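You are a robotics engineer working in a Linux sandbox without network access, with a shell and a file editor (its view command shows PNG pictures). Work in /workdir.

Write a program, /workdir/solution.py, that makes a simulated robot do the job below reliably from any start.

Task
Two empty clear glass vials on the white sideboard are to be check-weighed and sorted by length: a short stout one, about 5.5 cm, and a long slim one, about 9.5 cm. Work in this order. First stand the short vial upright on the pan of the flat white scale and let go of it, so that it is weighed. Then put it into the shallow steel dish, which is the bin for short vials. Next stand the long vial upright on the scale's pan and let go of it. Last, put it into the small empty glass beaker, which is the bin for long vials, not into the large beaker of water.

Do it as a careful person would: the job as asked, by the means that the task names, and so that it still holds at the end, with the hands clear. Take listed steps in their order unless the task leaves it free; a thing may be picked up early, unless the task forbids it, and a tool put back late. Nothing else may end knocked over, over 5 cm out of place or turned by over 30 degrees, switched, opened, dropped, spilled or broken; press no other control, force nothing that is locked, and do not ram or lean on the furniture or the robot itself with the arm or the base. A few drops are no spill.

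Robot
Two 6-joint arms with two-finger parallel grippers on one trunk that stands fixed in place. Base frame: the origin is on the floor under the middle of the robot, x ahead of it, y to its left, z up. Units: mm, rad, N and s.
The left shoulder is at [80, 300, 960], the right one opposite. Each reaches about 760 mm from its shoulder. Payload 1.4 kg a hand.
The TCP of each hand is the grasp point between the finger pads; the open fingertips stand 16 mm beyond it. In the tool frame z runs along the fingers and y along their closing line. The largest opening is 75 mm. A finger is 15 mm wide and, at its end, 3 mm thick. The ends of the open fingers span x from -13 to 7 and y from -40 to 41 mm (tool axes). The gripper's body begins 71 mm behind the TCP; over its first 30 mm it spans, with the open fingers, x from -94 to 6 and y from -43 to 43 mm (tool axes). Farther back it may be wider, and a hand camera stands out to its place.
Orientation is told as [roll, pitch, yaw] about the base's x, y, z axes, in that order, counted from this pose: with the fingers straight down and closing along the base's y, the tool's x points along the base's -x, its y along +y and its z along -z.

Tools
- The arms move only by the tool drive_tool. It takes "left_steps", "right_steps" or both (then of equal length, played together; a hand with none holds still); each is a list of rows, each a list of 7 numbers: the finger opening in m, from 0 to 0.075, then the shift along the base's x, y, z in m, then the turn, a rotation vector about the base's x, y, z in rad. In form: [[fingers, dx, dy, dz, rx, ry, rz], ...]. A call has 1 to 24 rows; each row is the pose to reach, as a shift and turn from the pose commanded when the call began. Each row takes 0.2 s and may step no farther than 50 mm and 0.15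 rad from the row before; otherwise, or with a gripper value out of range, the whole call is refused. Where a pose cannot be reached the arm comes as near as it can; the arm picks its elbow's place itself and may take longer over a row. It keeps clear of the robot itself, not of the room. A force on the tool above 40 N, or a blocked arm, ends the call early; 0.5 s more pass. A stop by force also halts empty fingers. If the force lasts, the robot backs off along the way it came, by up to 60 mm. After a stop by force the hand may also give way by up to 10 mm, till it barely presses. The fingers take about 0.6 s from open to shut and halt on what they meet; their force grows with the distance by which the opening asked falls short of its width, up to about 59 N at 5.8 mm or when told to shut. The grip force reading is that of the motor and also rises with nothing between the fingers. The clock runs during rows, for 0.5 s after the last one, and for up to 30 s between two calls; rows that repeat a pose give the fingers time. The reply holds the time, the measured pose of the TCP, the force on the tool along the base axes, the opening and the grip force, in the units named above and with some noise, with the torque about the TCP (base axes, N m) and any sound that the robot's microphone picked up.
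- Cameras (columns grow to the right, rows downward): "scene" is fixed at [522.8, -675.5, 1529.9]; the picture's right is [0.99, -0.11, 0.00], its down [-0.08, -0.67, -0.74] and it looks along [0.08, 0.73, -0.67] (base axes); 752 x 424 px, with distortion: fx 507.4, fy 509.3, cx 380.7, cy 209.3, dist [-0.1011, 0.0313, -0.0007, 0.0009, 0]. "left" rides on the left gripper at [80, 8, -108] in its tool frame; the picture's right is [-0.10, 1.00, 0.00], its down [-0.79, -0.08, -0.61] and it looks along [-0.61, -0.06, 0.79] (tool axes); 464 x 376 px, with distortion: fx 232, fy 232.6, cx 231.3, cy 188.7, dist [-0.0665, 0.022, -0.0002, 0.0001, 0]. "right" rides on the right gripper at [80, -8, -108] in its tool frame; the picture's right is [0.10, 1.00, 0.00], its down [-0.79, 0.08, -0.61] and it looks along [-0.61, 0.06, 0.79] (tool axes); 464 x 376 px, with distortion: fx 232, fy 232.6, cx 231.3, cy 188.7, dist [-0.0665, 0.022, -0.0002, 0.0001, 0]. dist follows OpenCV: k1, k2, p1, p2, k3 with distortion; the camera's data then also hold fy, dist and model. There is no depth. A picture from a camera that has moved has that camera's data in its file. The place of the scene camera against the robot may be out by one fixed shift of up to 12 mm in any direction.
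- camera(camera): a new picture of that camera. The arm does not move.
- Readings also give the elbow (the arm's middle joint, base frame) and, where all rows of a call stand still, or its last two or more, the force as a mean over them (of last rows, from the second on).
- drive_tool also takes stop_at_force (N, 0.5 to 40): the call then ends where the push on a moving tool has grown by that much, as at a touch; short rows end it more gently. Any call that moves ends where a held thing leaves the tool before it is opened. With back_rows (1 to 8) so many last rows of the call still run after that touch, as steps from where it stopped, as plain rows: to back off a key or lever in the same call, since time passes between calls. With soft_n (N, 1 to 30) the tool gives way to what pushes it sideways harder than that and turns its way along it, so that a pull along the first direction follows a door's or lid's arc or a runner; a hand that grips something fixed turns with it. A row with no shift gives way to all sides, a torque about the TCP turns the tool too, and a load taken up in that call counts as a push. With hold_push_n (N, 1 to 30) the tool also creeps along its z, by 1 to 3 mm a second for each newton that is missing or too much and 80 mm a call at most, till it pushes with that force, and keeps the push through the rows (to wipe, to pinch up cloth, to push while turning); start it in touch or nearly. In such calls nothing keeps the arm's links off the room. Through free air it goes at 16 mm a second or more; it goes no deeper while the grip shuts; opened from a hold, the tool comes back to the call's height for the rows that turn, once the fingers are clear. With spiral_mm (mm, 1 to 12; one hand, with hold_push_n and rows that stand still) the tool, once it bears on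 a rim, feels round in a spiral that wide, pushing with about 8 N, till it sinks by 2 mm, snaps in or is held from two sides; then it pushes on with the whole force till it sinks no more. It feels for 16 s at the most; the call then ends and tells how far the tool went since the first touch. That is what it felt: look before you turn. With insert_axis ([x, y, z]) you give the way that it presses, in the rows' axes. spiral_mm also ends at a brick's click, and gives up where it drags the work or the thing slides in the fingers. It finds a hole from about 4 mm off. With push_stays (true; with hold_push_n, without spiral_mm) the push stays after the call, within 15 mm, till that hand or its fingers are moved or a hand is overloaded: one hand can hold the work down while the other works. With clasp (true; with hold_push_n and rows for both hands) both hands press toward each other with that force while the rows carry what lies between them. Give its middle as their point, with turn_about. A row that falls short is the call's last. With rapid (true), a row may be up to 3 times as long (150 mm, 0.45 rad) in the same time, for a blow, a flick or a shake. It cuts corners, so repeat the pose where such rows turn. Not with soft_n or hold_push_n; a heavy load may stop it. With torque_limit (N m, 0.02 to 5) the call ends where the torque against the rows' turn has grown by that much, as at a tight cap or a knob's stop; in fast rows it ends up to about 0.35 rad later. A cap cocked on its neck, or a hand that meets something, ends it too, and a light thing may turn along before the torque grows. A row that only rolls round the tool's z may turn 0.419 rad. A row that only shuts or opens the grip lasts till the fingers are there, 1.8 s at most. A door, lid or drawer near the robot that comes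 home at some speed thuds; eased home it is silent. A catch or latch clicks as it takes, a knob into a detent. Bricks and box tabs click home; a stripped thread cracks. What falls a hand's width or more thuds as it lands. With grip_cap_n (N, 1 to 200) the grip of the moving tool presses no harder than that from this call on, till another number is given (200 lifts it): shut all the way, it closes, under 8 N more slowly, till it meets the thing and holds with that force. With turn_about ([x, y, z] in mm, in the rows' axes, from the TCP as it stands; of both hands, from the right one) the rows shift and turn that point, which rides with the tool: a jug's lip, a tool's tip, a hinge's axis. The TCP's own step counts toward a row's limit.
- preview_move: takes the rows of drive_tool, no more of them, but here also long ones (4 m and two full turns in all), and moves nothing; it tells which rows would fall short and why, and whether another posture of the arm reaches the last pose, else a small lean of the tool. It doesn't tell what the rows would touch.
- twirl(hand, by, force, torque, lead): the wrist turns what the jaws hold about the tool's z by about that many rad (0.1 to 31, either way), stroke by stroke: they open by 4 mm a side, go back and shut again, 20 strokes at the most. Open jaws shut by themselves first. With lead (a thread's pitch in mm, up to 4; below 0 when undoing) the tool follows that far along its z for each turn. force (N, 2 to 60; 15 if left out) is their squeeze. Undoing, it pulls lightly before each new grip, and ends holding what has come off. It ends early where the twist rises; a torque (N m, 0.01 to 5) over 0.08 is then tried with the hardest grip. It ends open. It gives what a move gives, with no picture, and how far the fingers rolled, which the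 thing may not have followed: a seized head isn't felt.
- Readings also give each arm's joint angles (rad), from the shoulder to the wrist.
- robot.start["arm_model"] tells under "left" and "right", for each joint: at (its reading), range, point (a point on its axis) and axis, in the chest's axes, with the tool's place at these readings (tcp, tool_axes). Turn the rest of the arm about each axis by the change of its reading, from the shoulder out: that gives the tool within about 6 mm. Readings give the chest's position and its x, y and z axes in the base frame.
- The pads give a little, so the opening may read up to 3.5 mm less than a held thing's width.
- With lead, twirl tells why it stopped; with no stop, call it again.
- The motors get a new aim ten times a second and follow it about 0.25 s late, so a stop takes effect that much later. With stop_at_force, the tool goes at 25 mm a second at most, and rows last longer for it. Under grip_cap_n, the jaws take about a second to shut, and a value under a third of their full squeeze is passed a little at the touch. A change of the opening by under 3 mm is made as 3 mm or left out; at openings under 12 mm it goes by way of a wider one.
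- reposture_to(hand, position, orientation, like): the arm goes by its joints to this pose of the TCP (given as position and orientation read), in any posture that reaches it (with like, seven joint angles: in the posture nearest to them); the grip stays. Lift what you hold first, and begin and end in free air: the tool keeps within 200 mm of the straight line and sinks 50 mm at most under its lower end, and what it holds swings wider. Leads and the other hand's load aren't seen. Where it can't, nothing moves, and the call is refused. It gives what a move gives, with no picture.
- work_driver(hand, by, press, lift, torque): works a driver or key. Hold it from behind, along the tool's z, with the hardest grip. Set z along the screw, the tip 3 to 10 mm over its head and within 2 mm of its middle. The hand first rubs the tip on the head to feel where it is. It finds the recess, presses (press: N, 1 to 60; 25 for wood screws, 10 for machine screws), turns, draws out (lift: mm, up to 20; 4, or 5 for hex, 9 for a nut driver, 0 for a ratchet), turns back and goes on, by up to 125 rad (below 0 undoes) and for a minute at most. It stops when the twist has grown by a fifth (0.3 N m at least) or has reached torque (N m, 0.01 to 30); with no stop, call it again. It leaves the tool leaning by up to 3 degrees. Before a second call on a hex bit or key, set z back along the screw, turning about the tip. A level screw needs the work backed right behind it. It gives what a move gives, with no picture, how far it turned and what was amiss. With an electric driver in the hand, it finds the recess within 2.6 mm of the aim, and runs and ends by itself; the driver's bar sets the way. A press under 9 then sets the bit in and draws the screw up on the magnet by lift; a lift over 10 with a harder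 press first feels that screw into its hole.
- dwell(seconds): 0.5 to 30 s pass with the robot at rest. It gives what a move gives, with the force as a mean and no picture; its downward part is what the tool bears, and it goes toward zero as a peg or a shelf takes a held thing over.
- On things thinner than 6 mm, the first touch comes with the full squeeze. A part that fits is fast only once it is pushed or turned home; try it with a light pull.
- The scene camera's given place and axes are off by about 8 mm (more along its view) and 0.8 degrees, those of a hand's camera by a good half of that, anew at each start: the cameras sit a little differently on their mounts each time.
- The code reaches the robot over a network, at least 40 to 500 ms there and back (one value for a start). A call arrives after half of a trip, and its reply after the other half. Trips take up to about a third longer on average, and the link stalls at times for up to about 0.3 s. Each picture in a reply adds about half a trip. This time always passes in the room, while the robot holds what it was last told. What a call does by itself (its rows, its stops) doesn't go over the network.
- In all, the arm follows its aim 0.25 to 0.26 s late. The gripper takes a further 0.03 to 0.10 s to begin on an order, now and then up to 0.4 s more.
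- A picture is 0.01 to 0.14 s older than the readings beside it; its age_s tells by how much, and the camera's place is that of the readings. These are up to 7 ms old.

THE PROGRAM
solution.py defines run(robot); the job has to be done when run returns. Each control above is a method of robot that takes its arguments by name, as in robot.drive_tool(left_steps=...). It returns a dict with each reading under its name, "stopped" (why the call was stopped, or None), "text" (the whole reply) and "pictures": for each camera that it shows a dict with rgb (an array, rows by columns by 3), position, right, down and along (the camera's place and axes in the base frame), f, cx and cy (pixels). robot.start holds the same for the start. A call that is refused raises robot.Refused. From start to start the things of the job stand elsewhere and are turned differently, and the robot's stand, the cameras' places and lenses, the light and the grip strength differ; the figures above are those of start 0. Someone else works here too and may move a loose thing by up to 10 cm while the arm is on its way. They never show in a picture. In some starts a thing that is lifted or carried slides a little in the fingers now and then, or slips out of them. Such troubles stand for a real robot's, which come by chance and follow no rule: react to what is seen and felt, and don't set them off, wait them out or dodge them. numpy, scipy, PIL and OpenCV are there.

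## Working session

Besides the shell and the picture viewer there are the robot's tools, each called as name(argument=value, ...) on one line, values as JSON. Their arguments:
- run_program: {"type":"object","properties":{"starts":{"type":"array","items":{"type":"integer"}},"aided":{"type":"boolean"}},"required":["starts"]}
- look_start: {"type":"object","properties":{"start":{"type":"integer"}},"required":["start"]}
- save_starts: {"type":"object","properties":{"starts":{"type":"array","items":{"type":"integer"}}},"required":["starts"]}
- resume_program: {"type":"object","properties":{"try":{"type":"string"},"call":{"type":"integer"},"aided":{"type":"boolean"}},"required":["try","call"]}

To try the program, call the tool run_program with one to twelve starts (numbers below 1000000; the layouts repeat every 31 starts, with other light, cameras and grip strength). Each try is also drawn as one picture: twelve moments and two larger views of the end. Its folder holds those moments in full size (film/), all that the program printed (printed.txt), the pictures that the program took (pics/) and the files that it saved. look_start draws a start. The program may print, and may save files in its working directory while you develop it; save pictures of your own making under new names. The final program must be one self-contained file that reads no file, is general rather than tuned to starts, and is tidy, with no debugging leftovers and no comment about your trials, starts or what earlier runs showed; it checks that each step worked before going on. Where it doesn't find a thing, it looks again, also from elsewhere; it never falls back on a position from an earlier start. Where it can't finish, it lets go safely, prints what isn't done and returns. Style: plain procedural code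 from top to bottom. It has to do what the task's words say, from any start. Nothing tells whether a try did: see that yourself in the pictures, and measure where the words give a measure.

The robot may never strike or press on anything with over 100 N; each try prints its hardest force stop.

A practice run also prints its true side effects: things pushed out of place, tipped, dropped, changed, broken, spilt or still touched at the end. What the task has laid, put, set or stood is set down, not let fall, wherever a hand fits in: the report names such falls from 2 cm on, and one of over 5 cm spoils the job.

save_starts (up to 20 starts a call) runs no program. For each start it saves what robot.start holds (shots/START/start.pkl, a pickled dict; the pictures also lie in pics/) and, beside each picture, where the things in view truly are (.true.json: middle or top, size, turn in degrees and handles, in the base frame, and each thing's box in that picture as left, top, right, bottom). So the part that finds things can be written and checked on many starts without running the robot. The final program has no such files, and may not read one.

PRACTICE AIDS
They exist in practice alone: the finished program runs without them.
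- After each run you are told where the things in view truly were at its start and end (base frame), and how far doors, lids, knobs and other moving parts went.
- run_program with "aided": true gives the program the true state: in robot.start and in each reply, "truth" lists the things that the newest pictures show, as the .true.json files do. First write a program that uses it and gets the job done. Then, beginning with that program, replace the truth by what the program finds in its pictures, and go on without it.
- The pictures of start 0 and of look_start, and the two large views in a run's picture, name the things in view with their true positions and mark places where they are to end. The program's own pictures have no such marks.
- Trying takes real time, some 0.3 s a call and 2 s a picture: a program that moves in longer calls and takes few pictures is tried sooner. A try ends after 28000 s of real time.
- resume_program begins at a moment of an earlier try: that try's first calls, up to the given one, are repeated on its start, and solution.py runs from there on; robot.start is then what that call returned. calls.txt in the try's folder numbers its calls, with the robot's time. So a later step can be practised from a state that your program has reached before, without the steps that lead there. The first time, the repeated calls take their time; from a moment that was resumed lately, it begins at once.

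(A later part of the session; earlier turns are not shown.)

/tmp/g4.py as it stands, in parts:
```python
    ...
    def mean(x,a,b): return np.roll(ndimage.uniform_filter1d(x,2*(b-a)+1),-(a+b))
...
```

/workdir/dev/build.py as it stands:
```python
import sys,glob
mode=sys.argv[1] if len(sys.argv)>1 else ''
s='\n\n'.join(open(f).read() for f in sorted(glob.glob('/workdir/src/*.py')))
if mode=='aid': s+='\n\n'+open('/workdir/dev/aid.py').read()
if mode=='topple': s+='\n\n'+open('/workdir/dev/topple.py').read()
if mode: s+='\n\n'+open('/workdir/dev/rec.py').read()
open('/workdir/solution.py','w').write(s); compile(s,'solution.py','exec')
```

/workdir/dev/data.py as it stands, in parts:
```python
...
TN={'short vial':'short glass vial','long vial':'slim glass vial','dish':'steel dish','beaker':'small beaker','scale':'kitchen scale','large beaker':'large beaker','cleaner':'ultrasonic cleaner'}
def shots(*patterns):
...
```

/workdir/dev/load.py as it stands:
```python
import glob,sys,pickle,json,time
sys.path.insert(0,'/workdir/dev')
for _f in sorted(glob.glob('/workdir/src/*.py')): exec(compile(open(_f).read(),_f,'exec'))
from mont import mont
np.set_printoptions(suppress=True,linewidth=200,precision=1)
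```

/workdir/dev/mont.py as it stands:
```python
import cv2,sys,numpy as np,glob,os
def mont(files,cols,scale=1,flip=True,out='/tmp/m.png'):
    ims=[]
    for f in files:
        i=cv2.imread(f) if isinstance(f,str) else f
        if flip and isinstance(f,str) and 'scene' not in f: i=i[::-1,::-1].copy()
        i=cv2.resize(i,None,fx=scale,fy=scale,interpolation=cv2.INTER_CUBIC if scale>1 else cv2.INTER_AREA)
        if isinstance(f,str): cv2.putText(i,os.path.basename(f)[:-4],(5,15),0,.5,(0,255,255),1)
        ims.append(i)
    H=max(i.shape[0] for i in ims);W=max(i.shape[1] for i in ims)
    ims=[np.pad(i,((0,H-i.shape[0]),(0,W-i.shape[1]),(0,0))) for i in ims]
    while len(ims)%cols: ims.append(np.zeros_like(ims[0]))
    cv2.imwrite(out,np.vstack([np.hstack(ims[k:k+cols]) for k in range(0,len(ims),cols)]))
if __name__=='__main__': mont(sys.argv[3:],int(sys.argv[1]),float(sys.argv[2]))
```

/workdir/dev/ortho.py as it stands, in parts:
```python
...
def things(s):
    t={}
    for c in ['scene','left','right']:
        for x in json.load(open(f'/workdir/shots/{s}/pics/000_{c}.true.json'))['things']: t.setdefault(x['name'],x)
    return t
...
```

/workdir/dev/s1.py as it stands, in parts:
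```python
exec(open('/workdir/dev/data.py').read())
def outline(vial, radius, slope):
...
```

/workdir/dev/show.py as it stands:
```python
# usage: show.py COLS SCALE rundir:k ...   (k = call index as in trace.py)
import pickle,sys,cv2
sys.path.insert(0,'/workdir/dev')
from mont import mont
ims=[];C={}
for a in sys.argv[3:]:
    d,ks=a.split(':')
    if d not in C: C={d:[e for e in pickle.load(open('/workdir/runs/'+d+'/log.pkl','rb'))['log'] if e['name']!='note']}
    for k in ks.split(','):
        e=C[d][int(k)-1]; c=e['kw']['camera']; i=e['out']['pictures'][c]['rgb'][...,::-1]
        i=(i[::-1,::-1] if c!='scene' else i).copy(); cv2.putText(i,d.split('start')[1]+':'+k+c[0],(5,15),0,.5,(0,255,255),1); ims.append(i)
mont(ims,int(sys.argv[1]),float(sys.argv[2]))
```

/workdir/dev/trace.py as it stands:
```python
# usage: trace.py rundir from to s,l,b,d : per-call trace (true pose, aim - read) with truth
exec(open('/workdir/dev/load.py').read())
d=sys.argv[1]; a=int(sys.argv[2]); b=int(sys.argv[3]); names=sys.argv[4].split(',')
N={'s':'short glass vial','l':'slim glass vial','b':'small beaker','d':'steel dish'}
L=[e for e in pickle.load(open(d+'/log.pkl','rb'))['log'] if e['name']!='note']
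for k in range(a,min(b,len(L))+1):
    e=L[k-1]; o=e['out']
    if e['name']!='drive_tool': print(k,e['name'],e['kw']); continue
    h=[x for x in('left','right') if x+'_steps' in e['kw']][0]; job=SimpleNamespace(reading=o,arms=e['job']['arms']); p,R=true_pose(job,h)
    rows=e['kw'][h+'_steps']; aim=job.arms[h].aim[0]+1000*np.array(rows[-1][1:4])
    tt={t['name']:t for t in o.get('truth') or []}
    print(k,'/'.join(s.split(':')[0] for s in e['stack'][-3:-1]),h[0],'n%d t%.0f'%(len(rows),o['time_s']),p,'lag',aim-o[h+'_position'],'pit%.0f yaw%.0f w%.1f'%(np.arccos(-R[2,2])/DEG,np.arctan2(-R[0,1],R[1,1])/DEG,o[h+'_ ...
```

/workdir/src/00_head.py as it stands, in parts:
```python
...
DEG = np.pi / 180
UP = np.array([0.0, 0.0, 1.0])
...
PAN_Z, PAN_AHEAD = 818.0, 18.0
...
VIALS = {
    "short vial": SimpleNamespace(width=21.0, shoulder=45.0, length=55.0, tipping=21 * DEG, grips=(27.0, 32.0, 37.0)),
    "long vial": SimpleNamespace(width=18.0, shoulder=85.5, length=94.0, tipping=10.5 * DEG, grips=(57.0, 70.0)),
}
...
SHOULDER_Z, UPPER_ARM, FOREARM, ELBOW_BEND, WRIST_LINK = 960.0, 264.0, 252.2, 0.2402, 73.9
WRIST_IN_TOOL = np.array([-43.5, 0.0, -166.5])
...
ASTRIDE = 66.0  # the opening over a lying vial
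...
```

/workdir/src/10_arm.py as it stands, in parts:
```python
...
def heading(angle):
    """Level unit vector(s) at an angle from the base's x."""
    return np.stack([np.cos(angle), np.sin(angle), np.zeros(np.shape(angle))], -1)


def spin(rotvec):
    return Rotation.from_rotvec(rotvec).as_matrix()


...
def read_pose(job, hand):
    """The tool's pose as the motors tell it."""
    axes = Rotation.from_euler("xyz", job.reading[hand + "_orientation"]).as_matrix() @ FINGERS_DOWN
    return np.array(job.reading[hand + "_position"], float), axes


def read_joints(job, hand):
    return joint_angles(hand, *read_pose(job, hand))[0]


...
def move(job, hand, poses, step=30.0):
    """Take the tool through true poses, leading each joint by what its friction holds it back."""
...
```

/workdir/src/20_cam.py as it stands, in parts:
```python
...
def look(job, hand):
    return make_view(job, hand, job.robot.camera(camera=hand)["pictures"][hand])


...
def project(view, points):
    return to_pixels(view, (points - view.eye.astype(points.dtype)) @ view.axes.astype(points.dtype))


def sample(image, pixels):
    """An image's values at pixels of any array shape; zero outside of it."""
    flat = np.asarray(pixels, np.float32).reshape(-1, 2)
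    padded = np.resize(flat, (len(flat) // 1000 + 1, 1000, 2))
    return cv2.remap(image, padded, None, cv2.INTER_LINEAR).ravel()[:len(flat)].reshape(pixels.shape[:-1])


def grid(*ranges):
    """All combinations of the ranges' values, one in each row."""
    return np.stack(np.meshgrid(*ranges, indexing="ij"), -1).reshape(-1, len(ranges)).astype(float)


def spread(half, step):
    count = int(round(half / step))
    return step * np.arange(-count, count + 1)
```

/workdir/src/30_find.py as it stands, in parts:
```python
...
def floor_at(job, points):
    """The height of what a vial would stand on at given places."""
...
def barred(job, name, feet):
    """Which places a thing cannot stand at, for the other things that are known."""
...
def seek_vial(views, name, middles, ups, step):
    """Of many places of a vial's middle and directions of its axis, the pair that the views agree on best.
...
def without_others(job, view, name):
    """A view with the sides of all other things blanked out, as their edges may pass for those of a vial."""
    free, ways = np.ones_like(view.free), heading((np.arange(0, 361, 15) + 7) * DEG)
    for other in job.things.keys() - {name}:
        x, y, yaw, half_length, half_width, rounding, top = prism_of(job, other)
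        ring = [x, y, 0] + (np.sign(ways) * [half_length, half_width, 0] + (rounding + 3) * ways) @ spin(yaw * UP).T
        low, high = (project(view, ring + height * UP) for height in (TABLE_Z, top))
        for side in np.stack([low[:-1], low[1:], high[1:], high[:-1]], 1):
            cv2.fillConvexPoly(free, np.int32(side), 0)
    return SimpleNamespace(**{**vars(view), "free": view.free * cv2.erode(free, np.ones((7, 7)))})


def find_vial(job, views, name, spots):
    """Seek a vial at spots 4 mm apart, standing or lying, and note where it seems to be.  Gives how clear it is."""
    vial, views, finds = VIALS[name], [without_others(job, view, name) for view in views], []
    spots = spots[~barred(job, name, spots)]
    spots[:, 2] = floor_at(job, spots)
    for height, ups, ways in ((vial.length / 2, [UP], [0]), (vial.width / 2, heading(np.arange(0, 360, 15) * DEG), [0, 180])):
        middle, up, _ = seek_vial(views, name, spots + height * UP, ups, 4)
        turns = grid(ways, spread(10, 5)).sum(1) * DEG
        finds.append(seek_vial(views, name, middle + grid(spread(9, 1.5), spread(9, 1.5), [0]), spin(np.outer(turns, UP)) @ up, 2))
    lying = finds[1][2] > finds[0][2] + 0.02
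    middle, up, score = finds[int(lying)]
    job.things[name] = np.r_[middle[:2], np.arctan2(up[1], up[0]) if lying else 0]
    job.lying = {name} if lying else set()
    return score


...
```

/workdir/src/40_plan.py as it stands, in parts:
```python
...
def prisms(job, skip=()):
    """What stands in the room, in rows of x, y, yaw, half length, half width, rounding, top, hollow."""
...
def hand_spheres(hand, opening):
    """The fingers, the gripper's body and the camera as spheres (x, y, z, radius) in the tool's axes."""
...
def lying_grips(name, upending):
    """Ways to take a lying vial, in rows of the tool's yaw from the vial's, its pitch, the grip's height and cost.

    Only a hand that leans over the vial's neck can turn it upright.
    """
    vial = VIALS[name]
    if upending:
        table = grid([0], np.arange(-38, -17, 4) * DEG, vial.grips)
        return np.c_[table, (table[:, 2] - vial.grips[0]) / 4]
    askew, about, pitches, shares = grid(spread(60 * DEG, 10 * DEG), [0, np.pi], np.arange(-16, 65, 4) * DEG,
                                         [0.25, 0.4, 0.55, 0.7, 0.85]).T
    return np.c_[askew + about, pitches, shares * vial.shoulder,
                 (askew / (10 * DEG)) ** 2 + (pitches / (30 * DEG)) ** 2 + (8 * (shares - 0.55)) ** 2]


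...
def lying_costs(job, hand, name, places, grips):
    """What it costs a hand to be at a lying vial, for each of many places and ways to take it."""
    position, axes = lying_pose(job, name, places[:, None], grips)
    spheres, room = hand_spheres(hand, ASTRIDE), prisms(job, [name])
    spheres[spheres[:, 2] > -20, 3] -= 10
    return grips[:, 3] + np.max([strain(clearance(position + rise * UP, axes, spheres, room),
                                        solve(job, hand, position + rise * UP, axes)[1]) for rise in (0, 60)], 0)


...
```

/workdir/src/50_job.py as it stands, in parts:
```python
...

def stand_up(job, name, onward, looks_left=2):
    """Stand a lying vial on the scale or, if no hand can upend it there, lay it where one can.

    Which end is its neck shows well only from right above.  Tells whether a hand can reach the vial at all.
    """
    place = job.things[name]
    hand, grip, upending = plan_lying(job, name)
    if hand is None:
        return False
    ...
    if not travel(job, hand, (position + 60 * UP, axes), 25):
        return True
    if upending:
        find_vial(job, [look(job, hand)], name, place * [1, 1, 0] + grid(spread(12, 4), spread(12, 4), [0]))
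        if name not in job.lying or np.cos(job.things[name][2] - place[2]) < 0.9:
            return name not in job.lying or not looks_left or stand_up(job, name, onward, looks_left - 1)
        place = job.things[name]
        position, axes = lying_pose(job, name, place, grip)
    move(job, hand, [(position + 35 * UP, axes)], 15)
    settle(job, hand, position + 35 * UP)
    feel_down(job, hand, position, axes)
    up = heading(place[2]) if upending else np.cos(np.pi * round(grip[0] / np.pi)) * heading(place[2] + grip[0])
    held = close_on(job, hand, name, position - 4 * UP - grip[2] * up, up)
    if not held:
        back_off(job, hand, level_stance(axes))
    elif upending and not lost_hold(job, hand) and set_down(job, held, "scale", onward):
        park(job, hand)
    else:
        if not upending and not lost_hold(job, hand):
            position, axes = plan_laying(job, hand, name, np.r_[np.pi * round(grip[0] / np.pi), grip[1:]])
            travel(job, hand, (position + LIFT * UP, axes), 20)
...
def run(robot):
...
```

```bash
cd /workdir && cat > dev/r1.sh <<'E'
#!/bin/bash
# compact level-1 report for rescue runs
python3 /workdir/dev/rep.py 1 "$@" | grep -v "hover \|set_down \|let_go  \|stand_up .* -> True\|update_\|vial shifts.*set_fingers" | sed 's/err(ahead,side,up)/e/; s/NO:hover NO:set_down let_go/TOP/g; s/ vial//; s/find_vial/fv/; s/stand_up\///; s/hand=//; s/ foot=.*}//; s/LYING at/L/' | cut -c1-100
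E
chmod +x dev/r1.sh; dev/r1.sh runs/015_start51 | head -42; dev/r1.sh runs/015_start44 | head -60
```

```text
   43 fv short -> 0.31  err [ 1.8 -2.6] tilt 90 L [568. 113.] 90°
   47 fv short -> 0.3  err [ 3.3 -3.1] tilt 90 L [569. 113.] -100°
   59 close_on left short -> {left width=20.8 pitch=2.28  
   59 plan_laying [501. 327. 814.] 
   77 fv short -> 0.31  err [5.4 0.4] tilt 90 L [507. 328.] -95°
   80 fv short -> 0.31  err [-0.1  3.4] tilt 90 L [502. 331.] 90°
   83 fv short -> 0.36  err [-0.6  0.9] tilt 90 L [501. 329.] 90°
   92 close_on left short -> None  
   101 fv short -> 0.34  err [4.9 0.9] tilt 90 L [507. 329.] -95°
   104 fv short -> 0.35  err [0.9 3.9] tilt 90 L [503. 332.] 90°
   114 fv short -> 0.32  err [3.9 0.4] tilt 90 L [506. 328.] -95°
   123 fv short -> 0.3  err [ 2.4 -1.1] tilt 90 L [504. 327.] -95°
   126 fv short -> 0.29  err [-2.1  1.9] tilt 90 L [500. 330.] 90°
   129 fv short -> 0.33  err [0.4 1.9] tilt 90 L [502. 330.] 95°
   145 ! transfer/stand_up/feel_down/nudge stopped in row 2 (left hand): the arm was blocked (forear
   146 feel_down left -> False  
   149 close_on left short -> {left width=20.8 pitch=0.93  
   161 feel_down left -> True  e [ 0.2 -0.2 -2.3] tilt est 1 true 179 foot 818
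   163 release short foot 818->818 tilt 179->180
   171 fv short -> 0.54  err [7.7 2.7] tilt 180 upright
   179 take  -> {right width=27.5 pitch=0.87  e [8.2 1.6 0.7] tilt est 0 true 180 foot 843
   189 feel_down right -> True  e [ 7.4 -0.5  0.1] tilt est 1 true 178 foot 824
   191 release short foot 824->818 tilt 178->179
   199 relocate short -> True  err [10.8  4.3] score 0.41
   199 spot right short -> True  err [10.8  4.3]
   201 sight short -> ([-1.2  2.8  0. ] 0.33)  err [10.8  4.3]
   203 sight short -> ([-0.9  2.1  0. ] 0.34)  err [9.6 7.1]
   205 ! transfer/take/close_on/set_fingers stopped in row 1 (right hand): the held thing left the t
   207 take  -> None  
   213 fv short -> 0.31  err [ 1.2 -1.4] tilt 90 L [580. -64.] 15°
   217 fv short -> 0.31  err [-0.3 -1.4] tilt 90 L [579. -64.] 15°
   227 close_on right short -> {right width=20.8 pitch=2.36  
   227 plan_laying [501.  57. 814.] 
   241 fv short -> 0.3  err [ 4.7 -1.1] tilt 90 L [508.  55.] 80°
   250 fv short -> 0.27  err [ 2.2 -0.6] tilt 90 L [505.  55.] 75°
   252 fv short -> 0.25  err [ 0.7 -1.6] tilt 90 L [504.  54.] -105°
   264 close_on left short -> {left width=20.5 pitch=2.14  
   264 plan_laying [501. 327. 814.] 
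   281 fv short -> 0.29  err [7.3 1. ] tilt 90 L [510. 322.] -85°
   284 fv short -> 0.24  err [-5.2  1. ] tilt 90 L [498. 322.] 95°
   287 fv short -> 0.35  err [-3.7  1. ] tilt 90 L [499. 322.] -95°
   290 fv short -> 0.31  err [0.3 5. ] tilt 90 L [503. 326.] 90°
   33 ! transfer/set_down/hover/set_fingers  heard: thud, thud
   43 fv long -> 0.21  err [249.7 137.2] tilt 90 L [ 514. -122.] 0°
   51 close_on right long -> None  
   59 fv long -> 0.13  err [310.7 117.2] tilt 90 L [ 575. -142.] 165°
   74 fv long -> 0.14 6s err [309.2 115.2] tilt 90 L [ 573. -144.] 155°
   78 fv long -> 0.21  err [249.2 138.2] tilt 90 L [ 513. -121.] 0°
   82 fv long -> 0.16  err [256.7 120.7] tilt 90 L [ 521. -138.] 25°
   83 fv long -> 0.14 6s err [309.2 115.2] tilt 90 L [ 573. -144.] 155°
   87 fv long -> 0.2  err [255.2 121.7] tilt 90 L [ 519. -137.] 25°
   100   scale shifts [4. 2. 0.] tilt 0->0 in transfer/close_on/set_fingers
   100 close_on right long -> None  
   108 fv long -> 0.16  err [270.7 110.7] tilt 90 L [ 535. -148.] 50°
   123 fv long -> 0.14 6s err [313.7 117.7] tilt 90 L [ 578. -141.] 155°
   127 fv long -> 0.19  err [252.2 142.2] tilt 90 L [ 516. -117.] 0°
   131 fv long -> 0.18  err [255.2 127.2] tilt 90 L [ 519. -132.] 20°
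   132 fv long -> 0.14 5s err [313.7 117.7] tilt 90 L [ 578. -141.] 155°
   136 fv long -> 0.21  err [269.2 111.7] tilt 90 L [ 533. -147.] 50°
   150 ! transfer/close_on/set_fingers stopped in row 1 (right hand): the held thing left the tool; 
   150   scale shifts [7. 7. 0.] tilt 0->0 in transfer/close_on/set_fingers
   150 close_on right long -> None  
   158 fv long -> 0.13  err [285.7 112.2] tilt 90 L [ 550. -147.] 65°
   173 fv long -> 0.13 7s err [320.7 128.7] tilt 90 L [ 585. -130.] 160°
   177 fv long -> 0.21  err [259.7 152.2] tilt 90 L [ 524. -107.] -5°
   181 fv long -> 0.19  err [265.7 130.2] tilt 90 L [ 530. -129.] 25°
   196   scale shifts [3. 2. 0.] tilt 0->0 in transfer/close_on/set_fingers
   198 close_on right long -> {right width=30.4 pitch=1.76  
   206 fv long -> 0.15  err [267.5 152.7] tilt 90 L [ 531. -106.] -10°
   221 fv long -> 0.14 5s err [324.  126.7] tilt 90 L [ 588. -132.] 155°
   225 fv long -> 0.19  err [262.5 150.7] tilt 90 L [ 526. -108.] 0°
   229 fv long -> 0.17  err [265.5 139.2] tilt 90 L [ 529. -120.] 15°
   230 fv long -> 0.14 5s err [324.  126.7] tilt 90 L [ 588. -132.] 155°
   234 fv long -> 0.21  err [267.  137.2] tilt 90 L [ 531. -122.] 20°
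   242   scale shifts [4. 3. 0.] tilt 0->0 in transfer/close_on/set_fingers
   242 close_on right long -> None  
   250 fv long -> 0.15  err [282.5 124.7] tilt 90 L [ 546. -134.] 50°
   265 fv long -> 0.13 6s err [327.  130.7] tilt 90 L [ 591. -128.] 155°
   269 fv long -> 0.19  err [268.5 150.7] tilt 90 L [ 532. -108.] 5°
   273 fv long -> 0.18  err [277.5 129.2] tilt 90 L [ 541. -130.] 40°
   274 fv long -> 0.13 7s err [327.  130.7] tilt 90 L [ 591. -128.] 155°
   278 fv long -> 0.2  err [271.5 140.2] tilt 90 L [ 535. -119.] 20°
   292   scale shifts [2. 3. 0.] tilt 0->0 in transfer/close_on/set_fingers
   292 close_on right long -> None  
   300 fv long -> 0.17  err [273.5 142.2] tilt 90 L [ 537. -117.] 25°
   315 fv long -> 0.14 7s err [328.5 135.7] tilt 90 L [ 592. -123.] 155°
   319 fv long -> 0.19  err [267.  159.7] tilt 90 L [531. -99.] 0°
   323 fv long -> 0.17  err [284.  129.7] tilt 90 L [ 548. -129.] 50°
   324 fv long -> 0.14 7s err [328.5 135.7] tilt 90 L [ 592. -123.] 155°
   328 fv long -> 0.22  err [282.5 131.2] tilt 90 L [ 546. -128.] 50°
   341   scale shifts [3. 3. 0.] tilt 0->0 in transfer/close_on/set_fingers
   341 close_on right long -> None  
   349 fv long -> 0.17  err [273.5 150.7] tilt 90 L [ 537. -108.] 20°
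   364 fv long -> 0.13 8s err [330.  140.2] tilt 90 L [ 594. -119.] 155°
   368 fv long -> 0.2  err [270.  160.2] tilt 90 L [534. -99.] 5°
   372 fv long -> 0.18  err [271.5 155.7] tilt 90 L [ 535. -103.] 10°
   373 fv long -> 0.13 6s err [330.  140.2] tilt 90 L [ 594. -119.] 155°
   377 fv long -> 0.22  err [285.5 134.2] tilt 90 L [ 549. -125.] 50°
   391   scale shifts [5. 5. 0.] tilt 0->0 in transfer/close_on/set_fingers
   391 close_on right long -> None  
   399 fv long -> 0.15  err [290.  138.7] tilt 90 L [ 554. -120.] 50°
   414 fv long -> 0.09 7s err [338.5 153.2] tilt 90 L [ 602. -106.] 170°
```

```bash
cd /workdir && python3 - <<'E'
import pickle,re
L=[e for e in pickle.load(open('/workdir/runs/015_start51/log.pkl','rb'))['log'] if e['name']!='note']
print(L[144]['out']['stopped'])
last=None
for k,e in enumerate(L):
    for t in e['out'].get('truth') or []:
        if t['name']=='ultrasonic cleaner':
            if last!=(t['centre'],t['yaw']): print(k+1,t['centre'],t['yaw'],t.get('size'),'/'.join(s.split(':')[0] for s in e['stack'][1:-1]))
            last=(t['centre'],t['yaw'])
E
python3 dev/trace.py runs/015_start51 84 93 s | cut -c1-110;  python3 dev/show.py 3 1.0 015_start51:80,83,104,126,129,287 >/dev/null
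```

```text
stopped in row 2 (left hand): the arm was blocked (forearm on something outside); the commanded pose is now the measured one
1 [650.0, 400.0, 857.0] -90.0 [200.0, 144.0, 115.0] move
92 [650.0, 400.0, 857.0] -91.0 [200.0, 144.0, 115.0] transfer/stand_up/stand_up/close_on/set_fingers
93 [650.0, 401.0, 857.0] -91.0 [200.0, 144.0, 115.0] transfer/stand_up/stand_up/back_off/set_fingers
134 [651.0, 401.0, 857.0] -92.0 [200.0, 144.0, 115.0] transfer/stand_up/stand_up/feel_down/nudge
136 [651.0, 402.0, 857.0] -93.0 [200.0, 144.0, 115.0] transfer/stand_up/stand_up/feel_down/nudge
137 [651.0, 402.0, 857.0] -94.0 [200.0, 144.0, 115.0] transfer/stand_up/stand_up/feel_down/nudge
139 [651.0, 403.0, 857.0] -94.0 [200.0, 144.0, 115.0] transfer/stand_up/stand_up/feel_down/nudge
140 [652.0, 403.0, 857.0] -95.0 [200.0, 144.0, 115.0] transfer/stand_up/stand_up/feel_down/nudge
141 [652.0, 403.0, 857.0] -96.0 [200.0, 144.0, 115.0] transfer/stand_up/stand_up/feel_down/nudge
142 [652.0, 404.0, 857.0] -97.0 [200.0, 144.0, 115.0] transfer/stand_up/stand_up/feel_down/nudge
144 [653.0, 405.0, 857.0] -98.0 [200.0, 144.0, 115.0] transfer/stand_up/stand_up/feel_down/nudge
145 [654.0, 405.0, 857.0] -99.0 [200.0, 144.0, 115.0] transfer/stand_up/stand_up/feel_down/nudge
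84 stand_up/move l n5 t187 [502.3 330.5 853.8] lag [ -1.9  -4.2 -11.6] pit38 yaw90 w66.5 s[502, 328, 811] f800
85 settle/nudge l n3 t188 [503.1 330.4 853.1] lag [ -2.7  -6.2 -15.7] pit38 yaw90 w66.5 s[502, 328, 811] f800 
86 settle/nudge l n3 t189 [503.6 330.5 851.4] lag [ -3.1  -8.2 -18.2] pit37 yaw91 w66.5 s[502, 328, 811] f800 
87 feel_down/move l n7 t191 [503.9 331.4 849.8] lag [ -4.   -5.2 -36.3] pit37 yaw90 w66.5 s[502, 328, 811] f80
88 feel_down/nudge l n3 t192 [504.  331.4 849.5] lag [ -4.1  -5.2 -39. ] pit37 yaw90 w66.5 s[502, 328, 811] f8
89 feel_down/nudge l n3 t193 [504.1 331.5 849.3] lag [ -4.2  -5.3 -41.8] pit37 yaw90 w66.5 s[502, 328, 811] f8
90 feel_down/nudge l n3 t194 [504.6 331.6 848.5] lag [ -4.7  -5.4 -44. ] pit37 yaw90 w66.5 s[502, 328, 811] f8
91 feel_down/nudge l n3 t196 [504.7 331.8 848.2] lag [ -4.8  -5.6 -46.7] pit37 yaw90 w66.5 s[502, 328, 811] f8
92 close_on/set_fingers l n3 t199 [505.1 332.1 848.6] lag [ -5.2  -5.9 -47.1] pit37 yaw90 w0.0 s[502, 328, 811
93 back_off/set_fingers l n2 t201 [503.3 332.1 852.8] lag [ -3.3  -5.9 -51.3] pit37 yaw90 w30.0 s[502, 328, 81
```

View /tmp/m.png

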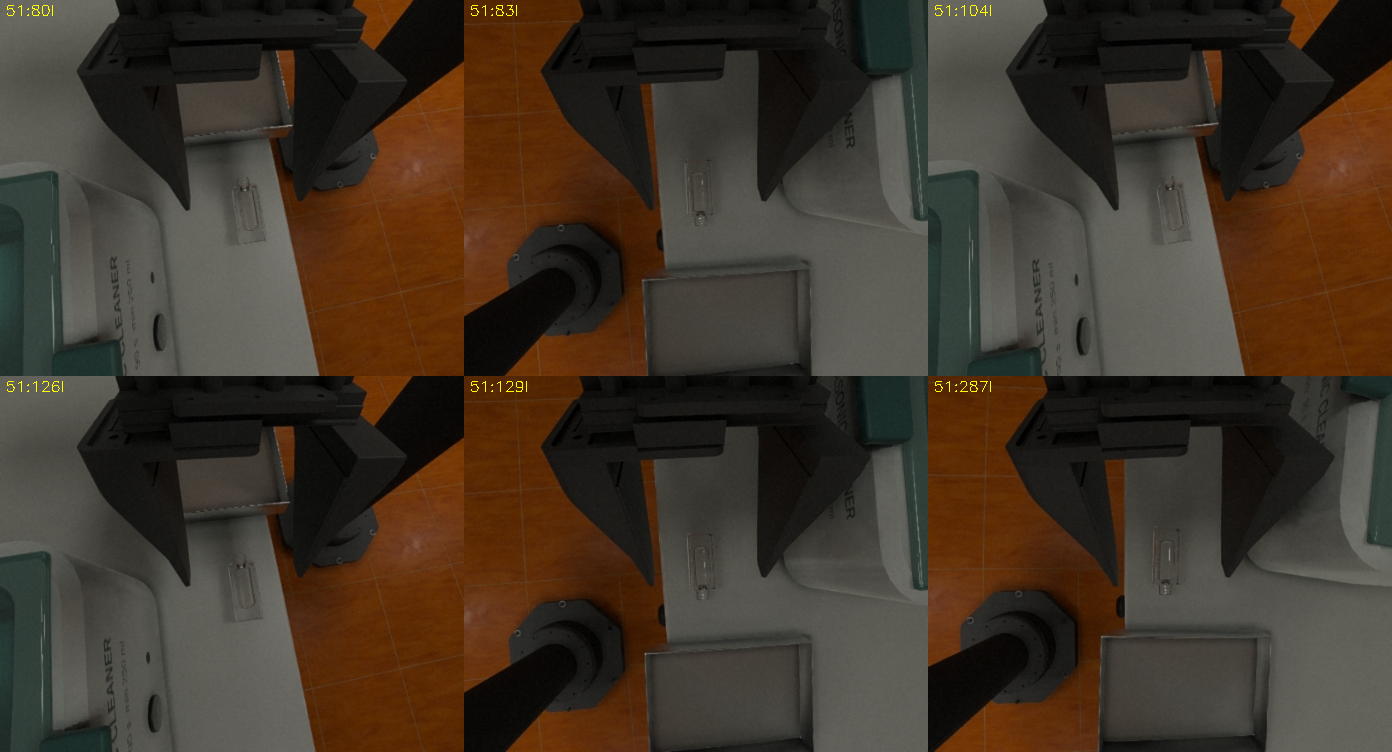

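```bash
cd /workdir && cat > /tmp/a.py <<'E'
exec(open('/workdir/dev/load.py').read())
L=[e for e in pickle.load(open('/workdir/runs/015_start51/log.pkl','rb'))['log'] if e['name']!='note']
for k in (79,84,91,134,145):
    o=L[k-1]['out']; job=SimpleNamespace(reading=o); q=read_joints(job,'left'); p,R=read_pose(job,'left'); W=p+R@WRIST_IN_TOOL
    s=q[1]+q[2]+q[3]; P=W-WRIST_LINK*(np.sin(s)*heading(q[0])+np.cos(s)*UP)
    print(k,(q/DEG).round(),p.round(),'z',R[:,2].round(2),'W',W.round(),'pitchjoint',P.round(),o['left_elbow'])
E
python3 /tmp/a.py; ls runs/015_start51/film
```

```text
79 [-12.  44.  76.  62.  26.  82.] [508. 316. 877.] z [ 0.1  0.4 -0.9] W [ 493.  206. 1008.] pitchjoint [ 495.  206. 1082.] [257.9, 257.1, 1150.1]
84 [ 21.  58.  62.  74. -35. -64.] [501. 332. 855.] z [ 0.  -0.6 -0.8] W [498. 467. 961.] pitchjoint [ 514.  473. 1033.] [287.0, 387.0, 1100.9]
91 [ 21.  58.  63.  72. -35. -64.] [504. 333. 849.] z [ 0.  -0.6 -0.8] W [498. 467. 957.] pitchjoint [ 513.  473. 1029.] [286.9, 387.1, 1101.0]
134 [ 21.  55.  70.  63. -36. -69.] [508. 333. 840.] z [ 0.1 -0.6 -0.8] W [490. 467. 946.] pitchjoint [ 500.  471. 1020.] [280.9, 385.9, 1111.0]
145 [ 22.  58.  69.  58. -37. -70.] [523. 345. 822.] z [ 0.2 -0.6 -0.8] W [495. 477. 928.] pitchjoint [ 500.  480. 1002.] [285.0, 391.9, 1100.0]
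00_0s.png
01_25s.png
02_82s.png
03_106s.png
04_137s.png
05_180s.png
06_264s.png
07_333s.png
08_415s.png
09_514s.png
10_720s.png
11_833s.png
```

```bash
cd /workdir && cat > /tmp/i.py <<'E'
exec(open('/workdir/dev/data.py').read())
from mont import mont
ims=[]
def neck(view,name,m,up):
    al=spread(VIALS[name].length/2+12,.5)
    strip=sample(view.light,project(view,m+grid(spread(6,.5),al)@[np.cross(UP,up),up])).reshape(-1,len(al))
    dark=(ndimage.grey_closing(strip,(1,21))-strip).mean(0)
    prof=ndimage.gaussian_filter1d(dark,6)
    far=abs(al)>0.2*VIALS[name].length
    return prof[far&(al>0)].max(),prof[far&(al<0)].max()
for s in shots('015_start51','015_start43','015_start42'):
    n=[x for x in s.notes if x['fn']=='find_vial']
    if n and s.fns[-1]=='stand_up':
        name=[a for a in n[0]['args'] if isinstance(a,str) and 'vial' in a][0]; p=n[0]['job']['things'][name]; v=s.view()
        m=np.r_[p[:2],floor_at(s.job,p)+VIALS[name].width/2]; up=heading(p[2])
        im=sample(v.light,project(v,m+grid(spread(20,.45),spread(62,.45))@[np.cross(UP,up),up])).reshape(89,-1)
        im=cv2.cvtColor((255*np.exp(1.5*(im-np.median(im)-.15))).clip(0,255).astype(np.uint8),cv2.COLOR_GRAY2BGR)
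        cv2.putText(im,'%s:%d  R%.3f L%.3f'%(s.run[4:],s.k,*neck(v,name,m,up)),(2,10),0,.4,(0,0,255),1); ims.append(im)
mont(ims,5,1.0)
D=pickle.load(open('/tmp/ly.pkl','rb'))
print(' '.join('%s %.1f'%(d['id'][2:],np.log(np.divide(*np.sum([neck(v,d['name'],*d['best'][:2]) for v in d['views']],0)))) for d in D))
E
python3 /tmp/i.py
```

```text
3_44:143 0.8 3_44:166 -0.6 3_44:170 -0.1 3_44:174 0.8 3_44:191 0.8 3_44:206 0.6 3_44:286 -2.4 3_44:310 0.5 3_44:326 0.3 3_44:342 0.5 3_44:358 0.7 3_51:43 -0.9 3_51:47 1.5 3_51:73 1.4 3_51:202 4.5 3_51:225 4.1 3_51:250 0.7 4_41:45 1.1 4_41:73 -1.5 4_41:152 1.7 4_41:177 1.8 4_41:260 -0.0 4_41:264 0.3 4_41:288 -0.6 4_41:370 0.5 4_41:394 0.8 4_44:44 3.3 4_44:126 -1.0 4_44:130 -1.5 4_44:159 1.4 4_44:244 2.9 4_49:43 1.0 4_51:43 1.1 4_51:47 1.0 4_51:73 1.1 4_51:100 0.7 4_51:104 0.8 4_51:129 1.3 4_51:208 -0.6
```

View /tmp/m.png

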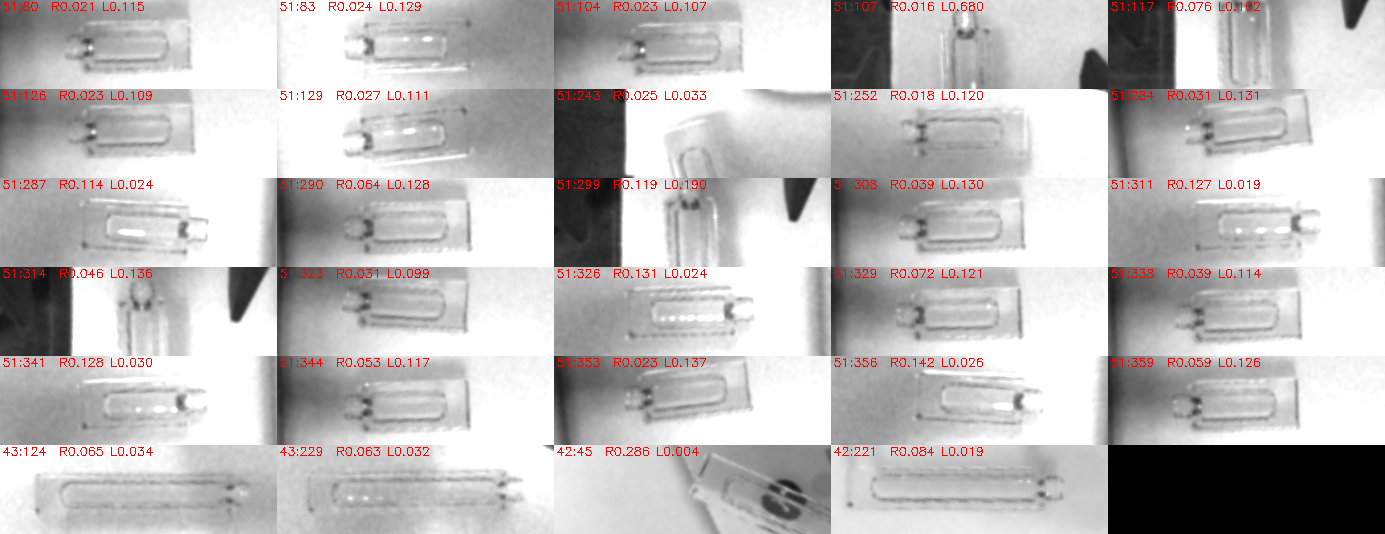

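```bash
cd /workdir && python3 - <<'E'
p='src/30_find.py'; s=open(p).read()
a=s.index('def find_vial('); b=s.index('    lying = finds[1][2]')
s=s[:a]+'''def toward_neck(views, name, middle, up):
    """A lying vial's axis, turned to point at its neck.  The glass shows a dark spot at the neck's base."""
    length, dark = VIALS[name].length, 0
    along = spread(length / 2 + 8, 0.5)
    for view in views:
        pixels = project(view, middle + spread(7, 0.5)[:, None, None] * np.cross(UP, up) + along[:, None] * up)
        strip = sample(view.light, pixels)
        dark += ((ndimage.grey_closing(strip, (1, 21)) - strip) * sample(view.free, pixels)).mean(0)
    return up if along[(ndimage.gaussian_filter1d(dark, 6) * (abs(along) > 0.15 * length)).argmax()] > 0 else -up


def find_vial(job, views, name, spots):
    """Seek a vial at spots 4 mm apart, standing or lying, and note where it seems to be.  Gives how clear it is."""
    vial, views = VIALS[name], [without_others(job, view, name) for view in views]
    spots, near = spots[~barred(job, name, spots)], grid(spread(9, 1.5), spread(9, 1.5), [0])
    spots[:, 2] = floor_at(job, spots)
    middle, _, _ = seek_vial(views, name, spots + vial.length / 2 * UP, [UP], 4)
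    finds = [seek_vial(views, name, middle + near, [UP], 2)]
    middle, up, _ = seek_vial(views, name, spots + vial.width / 2 * UP, heading(np.arange(0, 360, 15) * DEG), 4)
    ups = spin(np.outer(spread(10 * DEG, 5 * DEG), UP)) @ toward_neck(views, name, middle, up)
    finds.append(seek_vial(views, name, middle + near, ups, 2))
'''+s[b:]
s=s.replace('''            cv2.fillConvexPoly(free, np.int32(side), 0)
''','''            cv2.fillConvexPoly(free, np.int32(side), 0)
    x, y, yaw = job.things["scale"]
    panel = [x, y, PAN_Z] + np.array([[-105, -80, 0], [-70, -80, 0], [-70, 40, 0], [-105, 40, 0]]) @ spin(yaw * UP).T
    cv2.fillConvexPoly(free, np.int32(project(view, panel)), 0)
''')
s=s.replace('''"""A view with the sides of all other things blanked out, as their edges may pass for those of a vial."""''','''"""A view without the sides of other things and the scale's panel, whose edges may pass for those of a vial."""''')
open(p,'w').write(s)
p='src/50_job.py'; s=open(p).read()
a=s.index('    if upending:\n        find_vial(job, [look'); b=s.index('    move(job, hand, [(position + 35 * UP')
s=s[:a]+'''    up = np.cos(np.pi * round(grip[0] / np.pi)) * heading(place[2] + grip[0])
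    middle = np.r_[place[:2], position[2] - 4]
    if upending and doubt and toward_neck([look(job, hand)], name, middle, up) @ up < 0:
        job.things[name] = place + [0, 0, np.pi]
        return stand_up(job, name, onward, doubt=False)
'''+s[b:]
s=s.replace("def stand_up(job, name, onward, looks_left=2):","def stand_up(job, name, onward, doubt=True):")
s=s.replace("    up = heading(place[2]) if upending else np.cos(np.pi * round(grip[0] / np.pi)) * heading(place[2] + grip[0])\n","")
open(p,'w').write(s)
p='src/40_plan.py'; s=open(p).read()
s=s.replace("    spheres, room = hand_spheres(hand, ASTRIDE), prisms(job, [name])","    spheres, room = np.vstack([hand_spheres(hand, ASTRIDE), [*WRIST_IN_TOOL, 85]]), prisms(job, [name])")
open(p,'w').write(s)
E
cat > /tmp/i.py <<'E'
exec(open('/workdir/dev/data.py').read())
from mont import mont
ims=[]; prev=None
for s in shots('013_start*','014_start*','015_start51','015_start43','015_start42'):
    n=[x for x in s.notes if x['fn']=='find_vial']
    if n and 'examine' in s.fns and 'survey' not in s.fns and not(s.run=='014_51' and s.k>225):
        name=[a for a in n[0]['args'] if isinstance(a,str) and 'vial' in a][0]
        if abs(s.T[TN[name]]['tilt']-90)<10 and np.linalg.norm((s.job.things[name]-s.true(name))[:2])<110:
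            views=[prev.view(),s.view()]
            sc=find_vial(s.job,views,name,s.true(name)*[1,1,0]+grid(spread(24,4),spread(24,4),[0])); p=s.job.things[name]
            m=np.r_[p[:2],floor_at(s.job,p)+VIALS[name].width/2]; up=heading(p[2])
            im=np.vstack([sample(v.light,project(v,m+grid(spread(19,.8),spread(56,.8))@[np.cross(UP,up),up])).reshape(49,-1) for v in views])
            im=cv2.cvtColor((255*np.exp(1.5*(im-np.percentile(im,90)))).clip(0,255).astype(np.uint8),cv2.COLOR_GRAY2BGR)
            cv2.putText(im,'%s:%d %.2f%s'%(s.run[2:],s.k,sc,'' if s.job.lying else ' UP'),(2,10),0,.38,(0,0,255),1); ims.append(im)
    prev=s
mont(ims,10,1.0)
E
python3 /tmp/i.py
```

```text
(no output)
```

View /tmp/m.png

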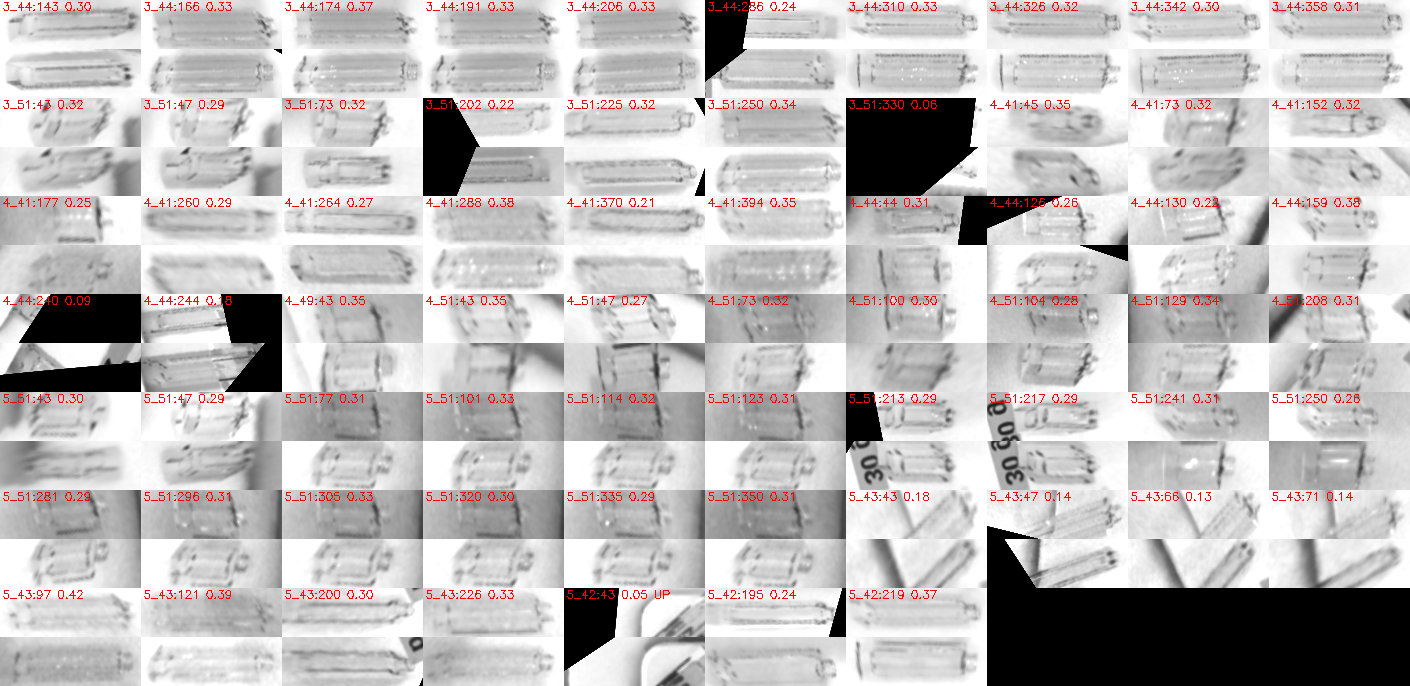

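```bash
cd /workdir && rm -rf dev/old5 && cp -r src dev/old5 && python3 dev/build.py dbg; df -h /workdir | tail -1
```

```text
/dev/vda        252G  5.4G   76G   7% /
```

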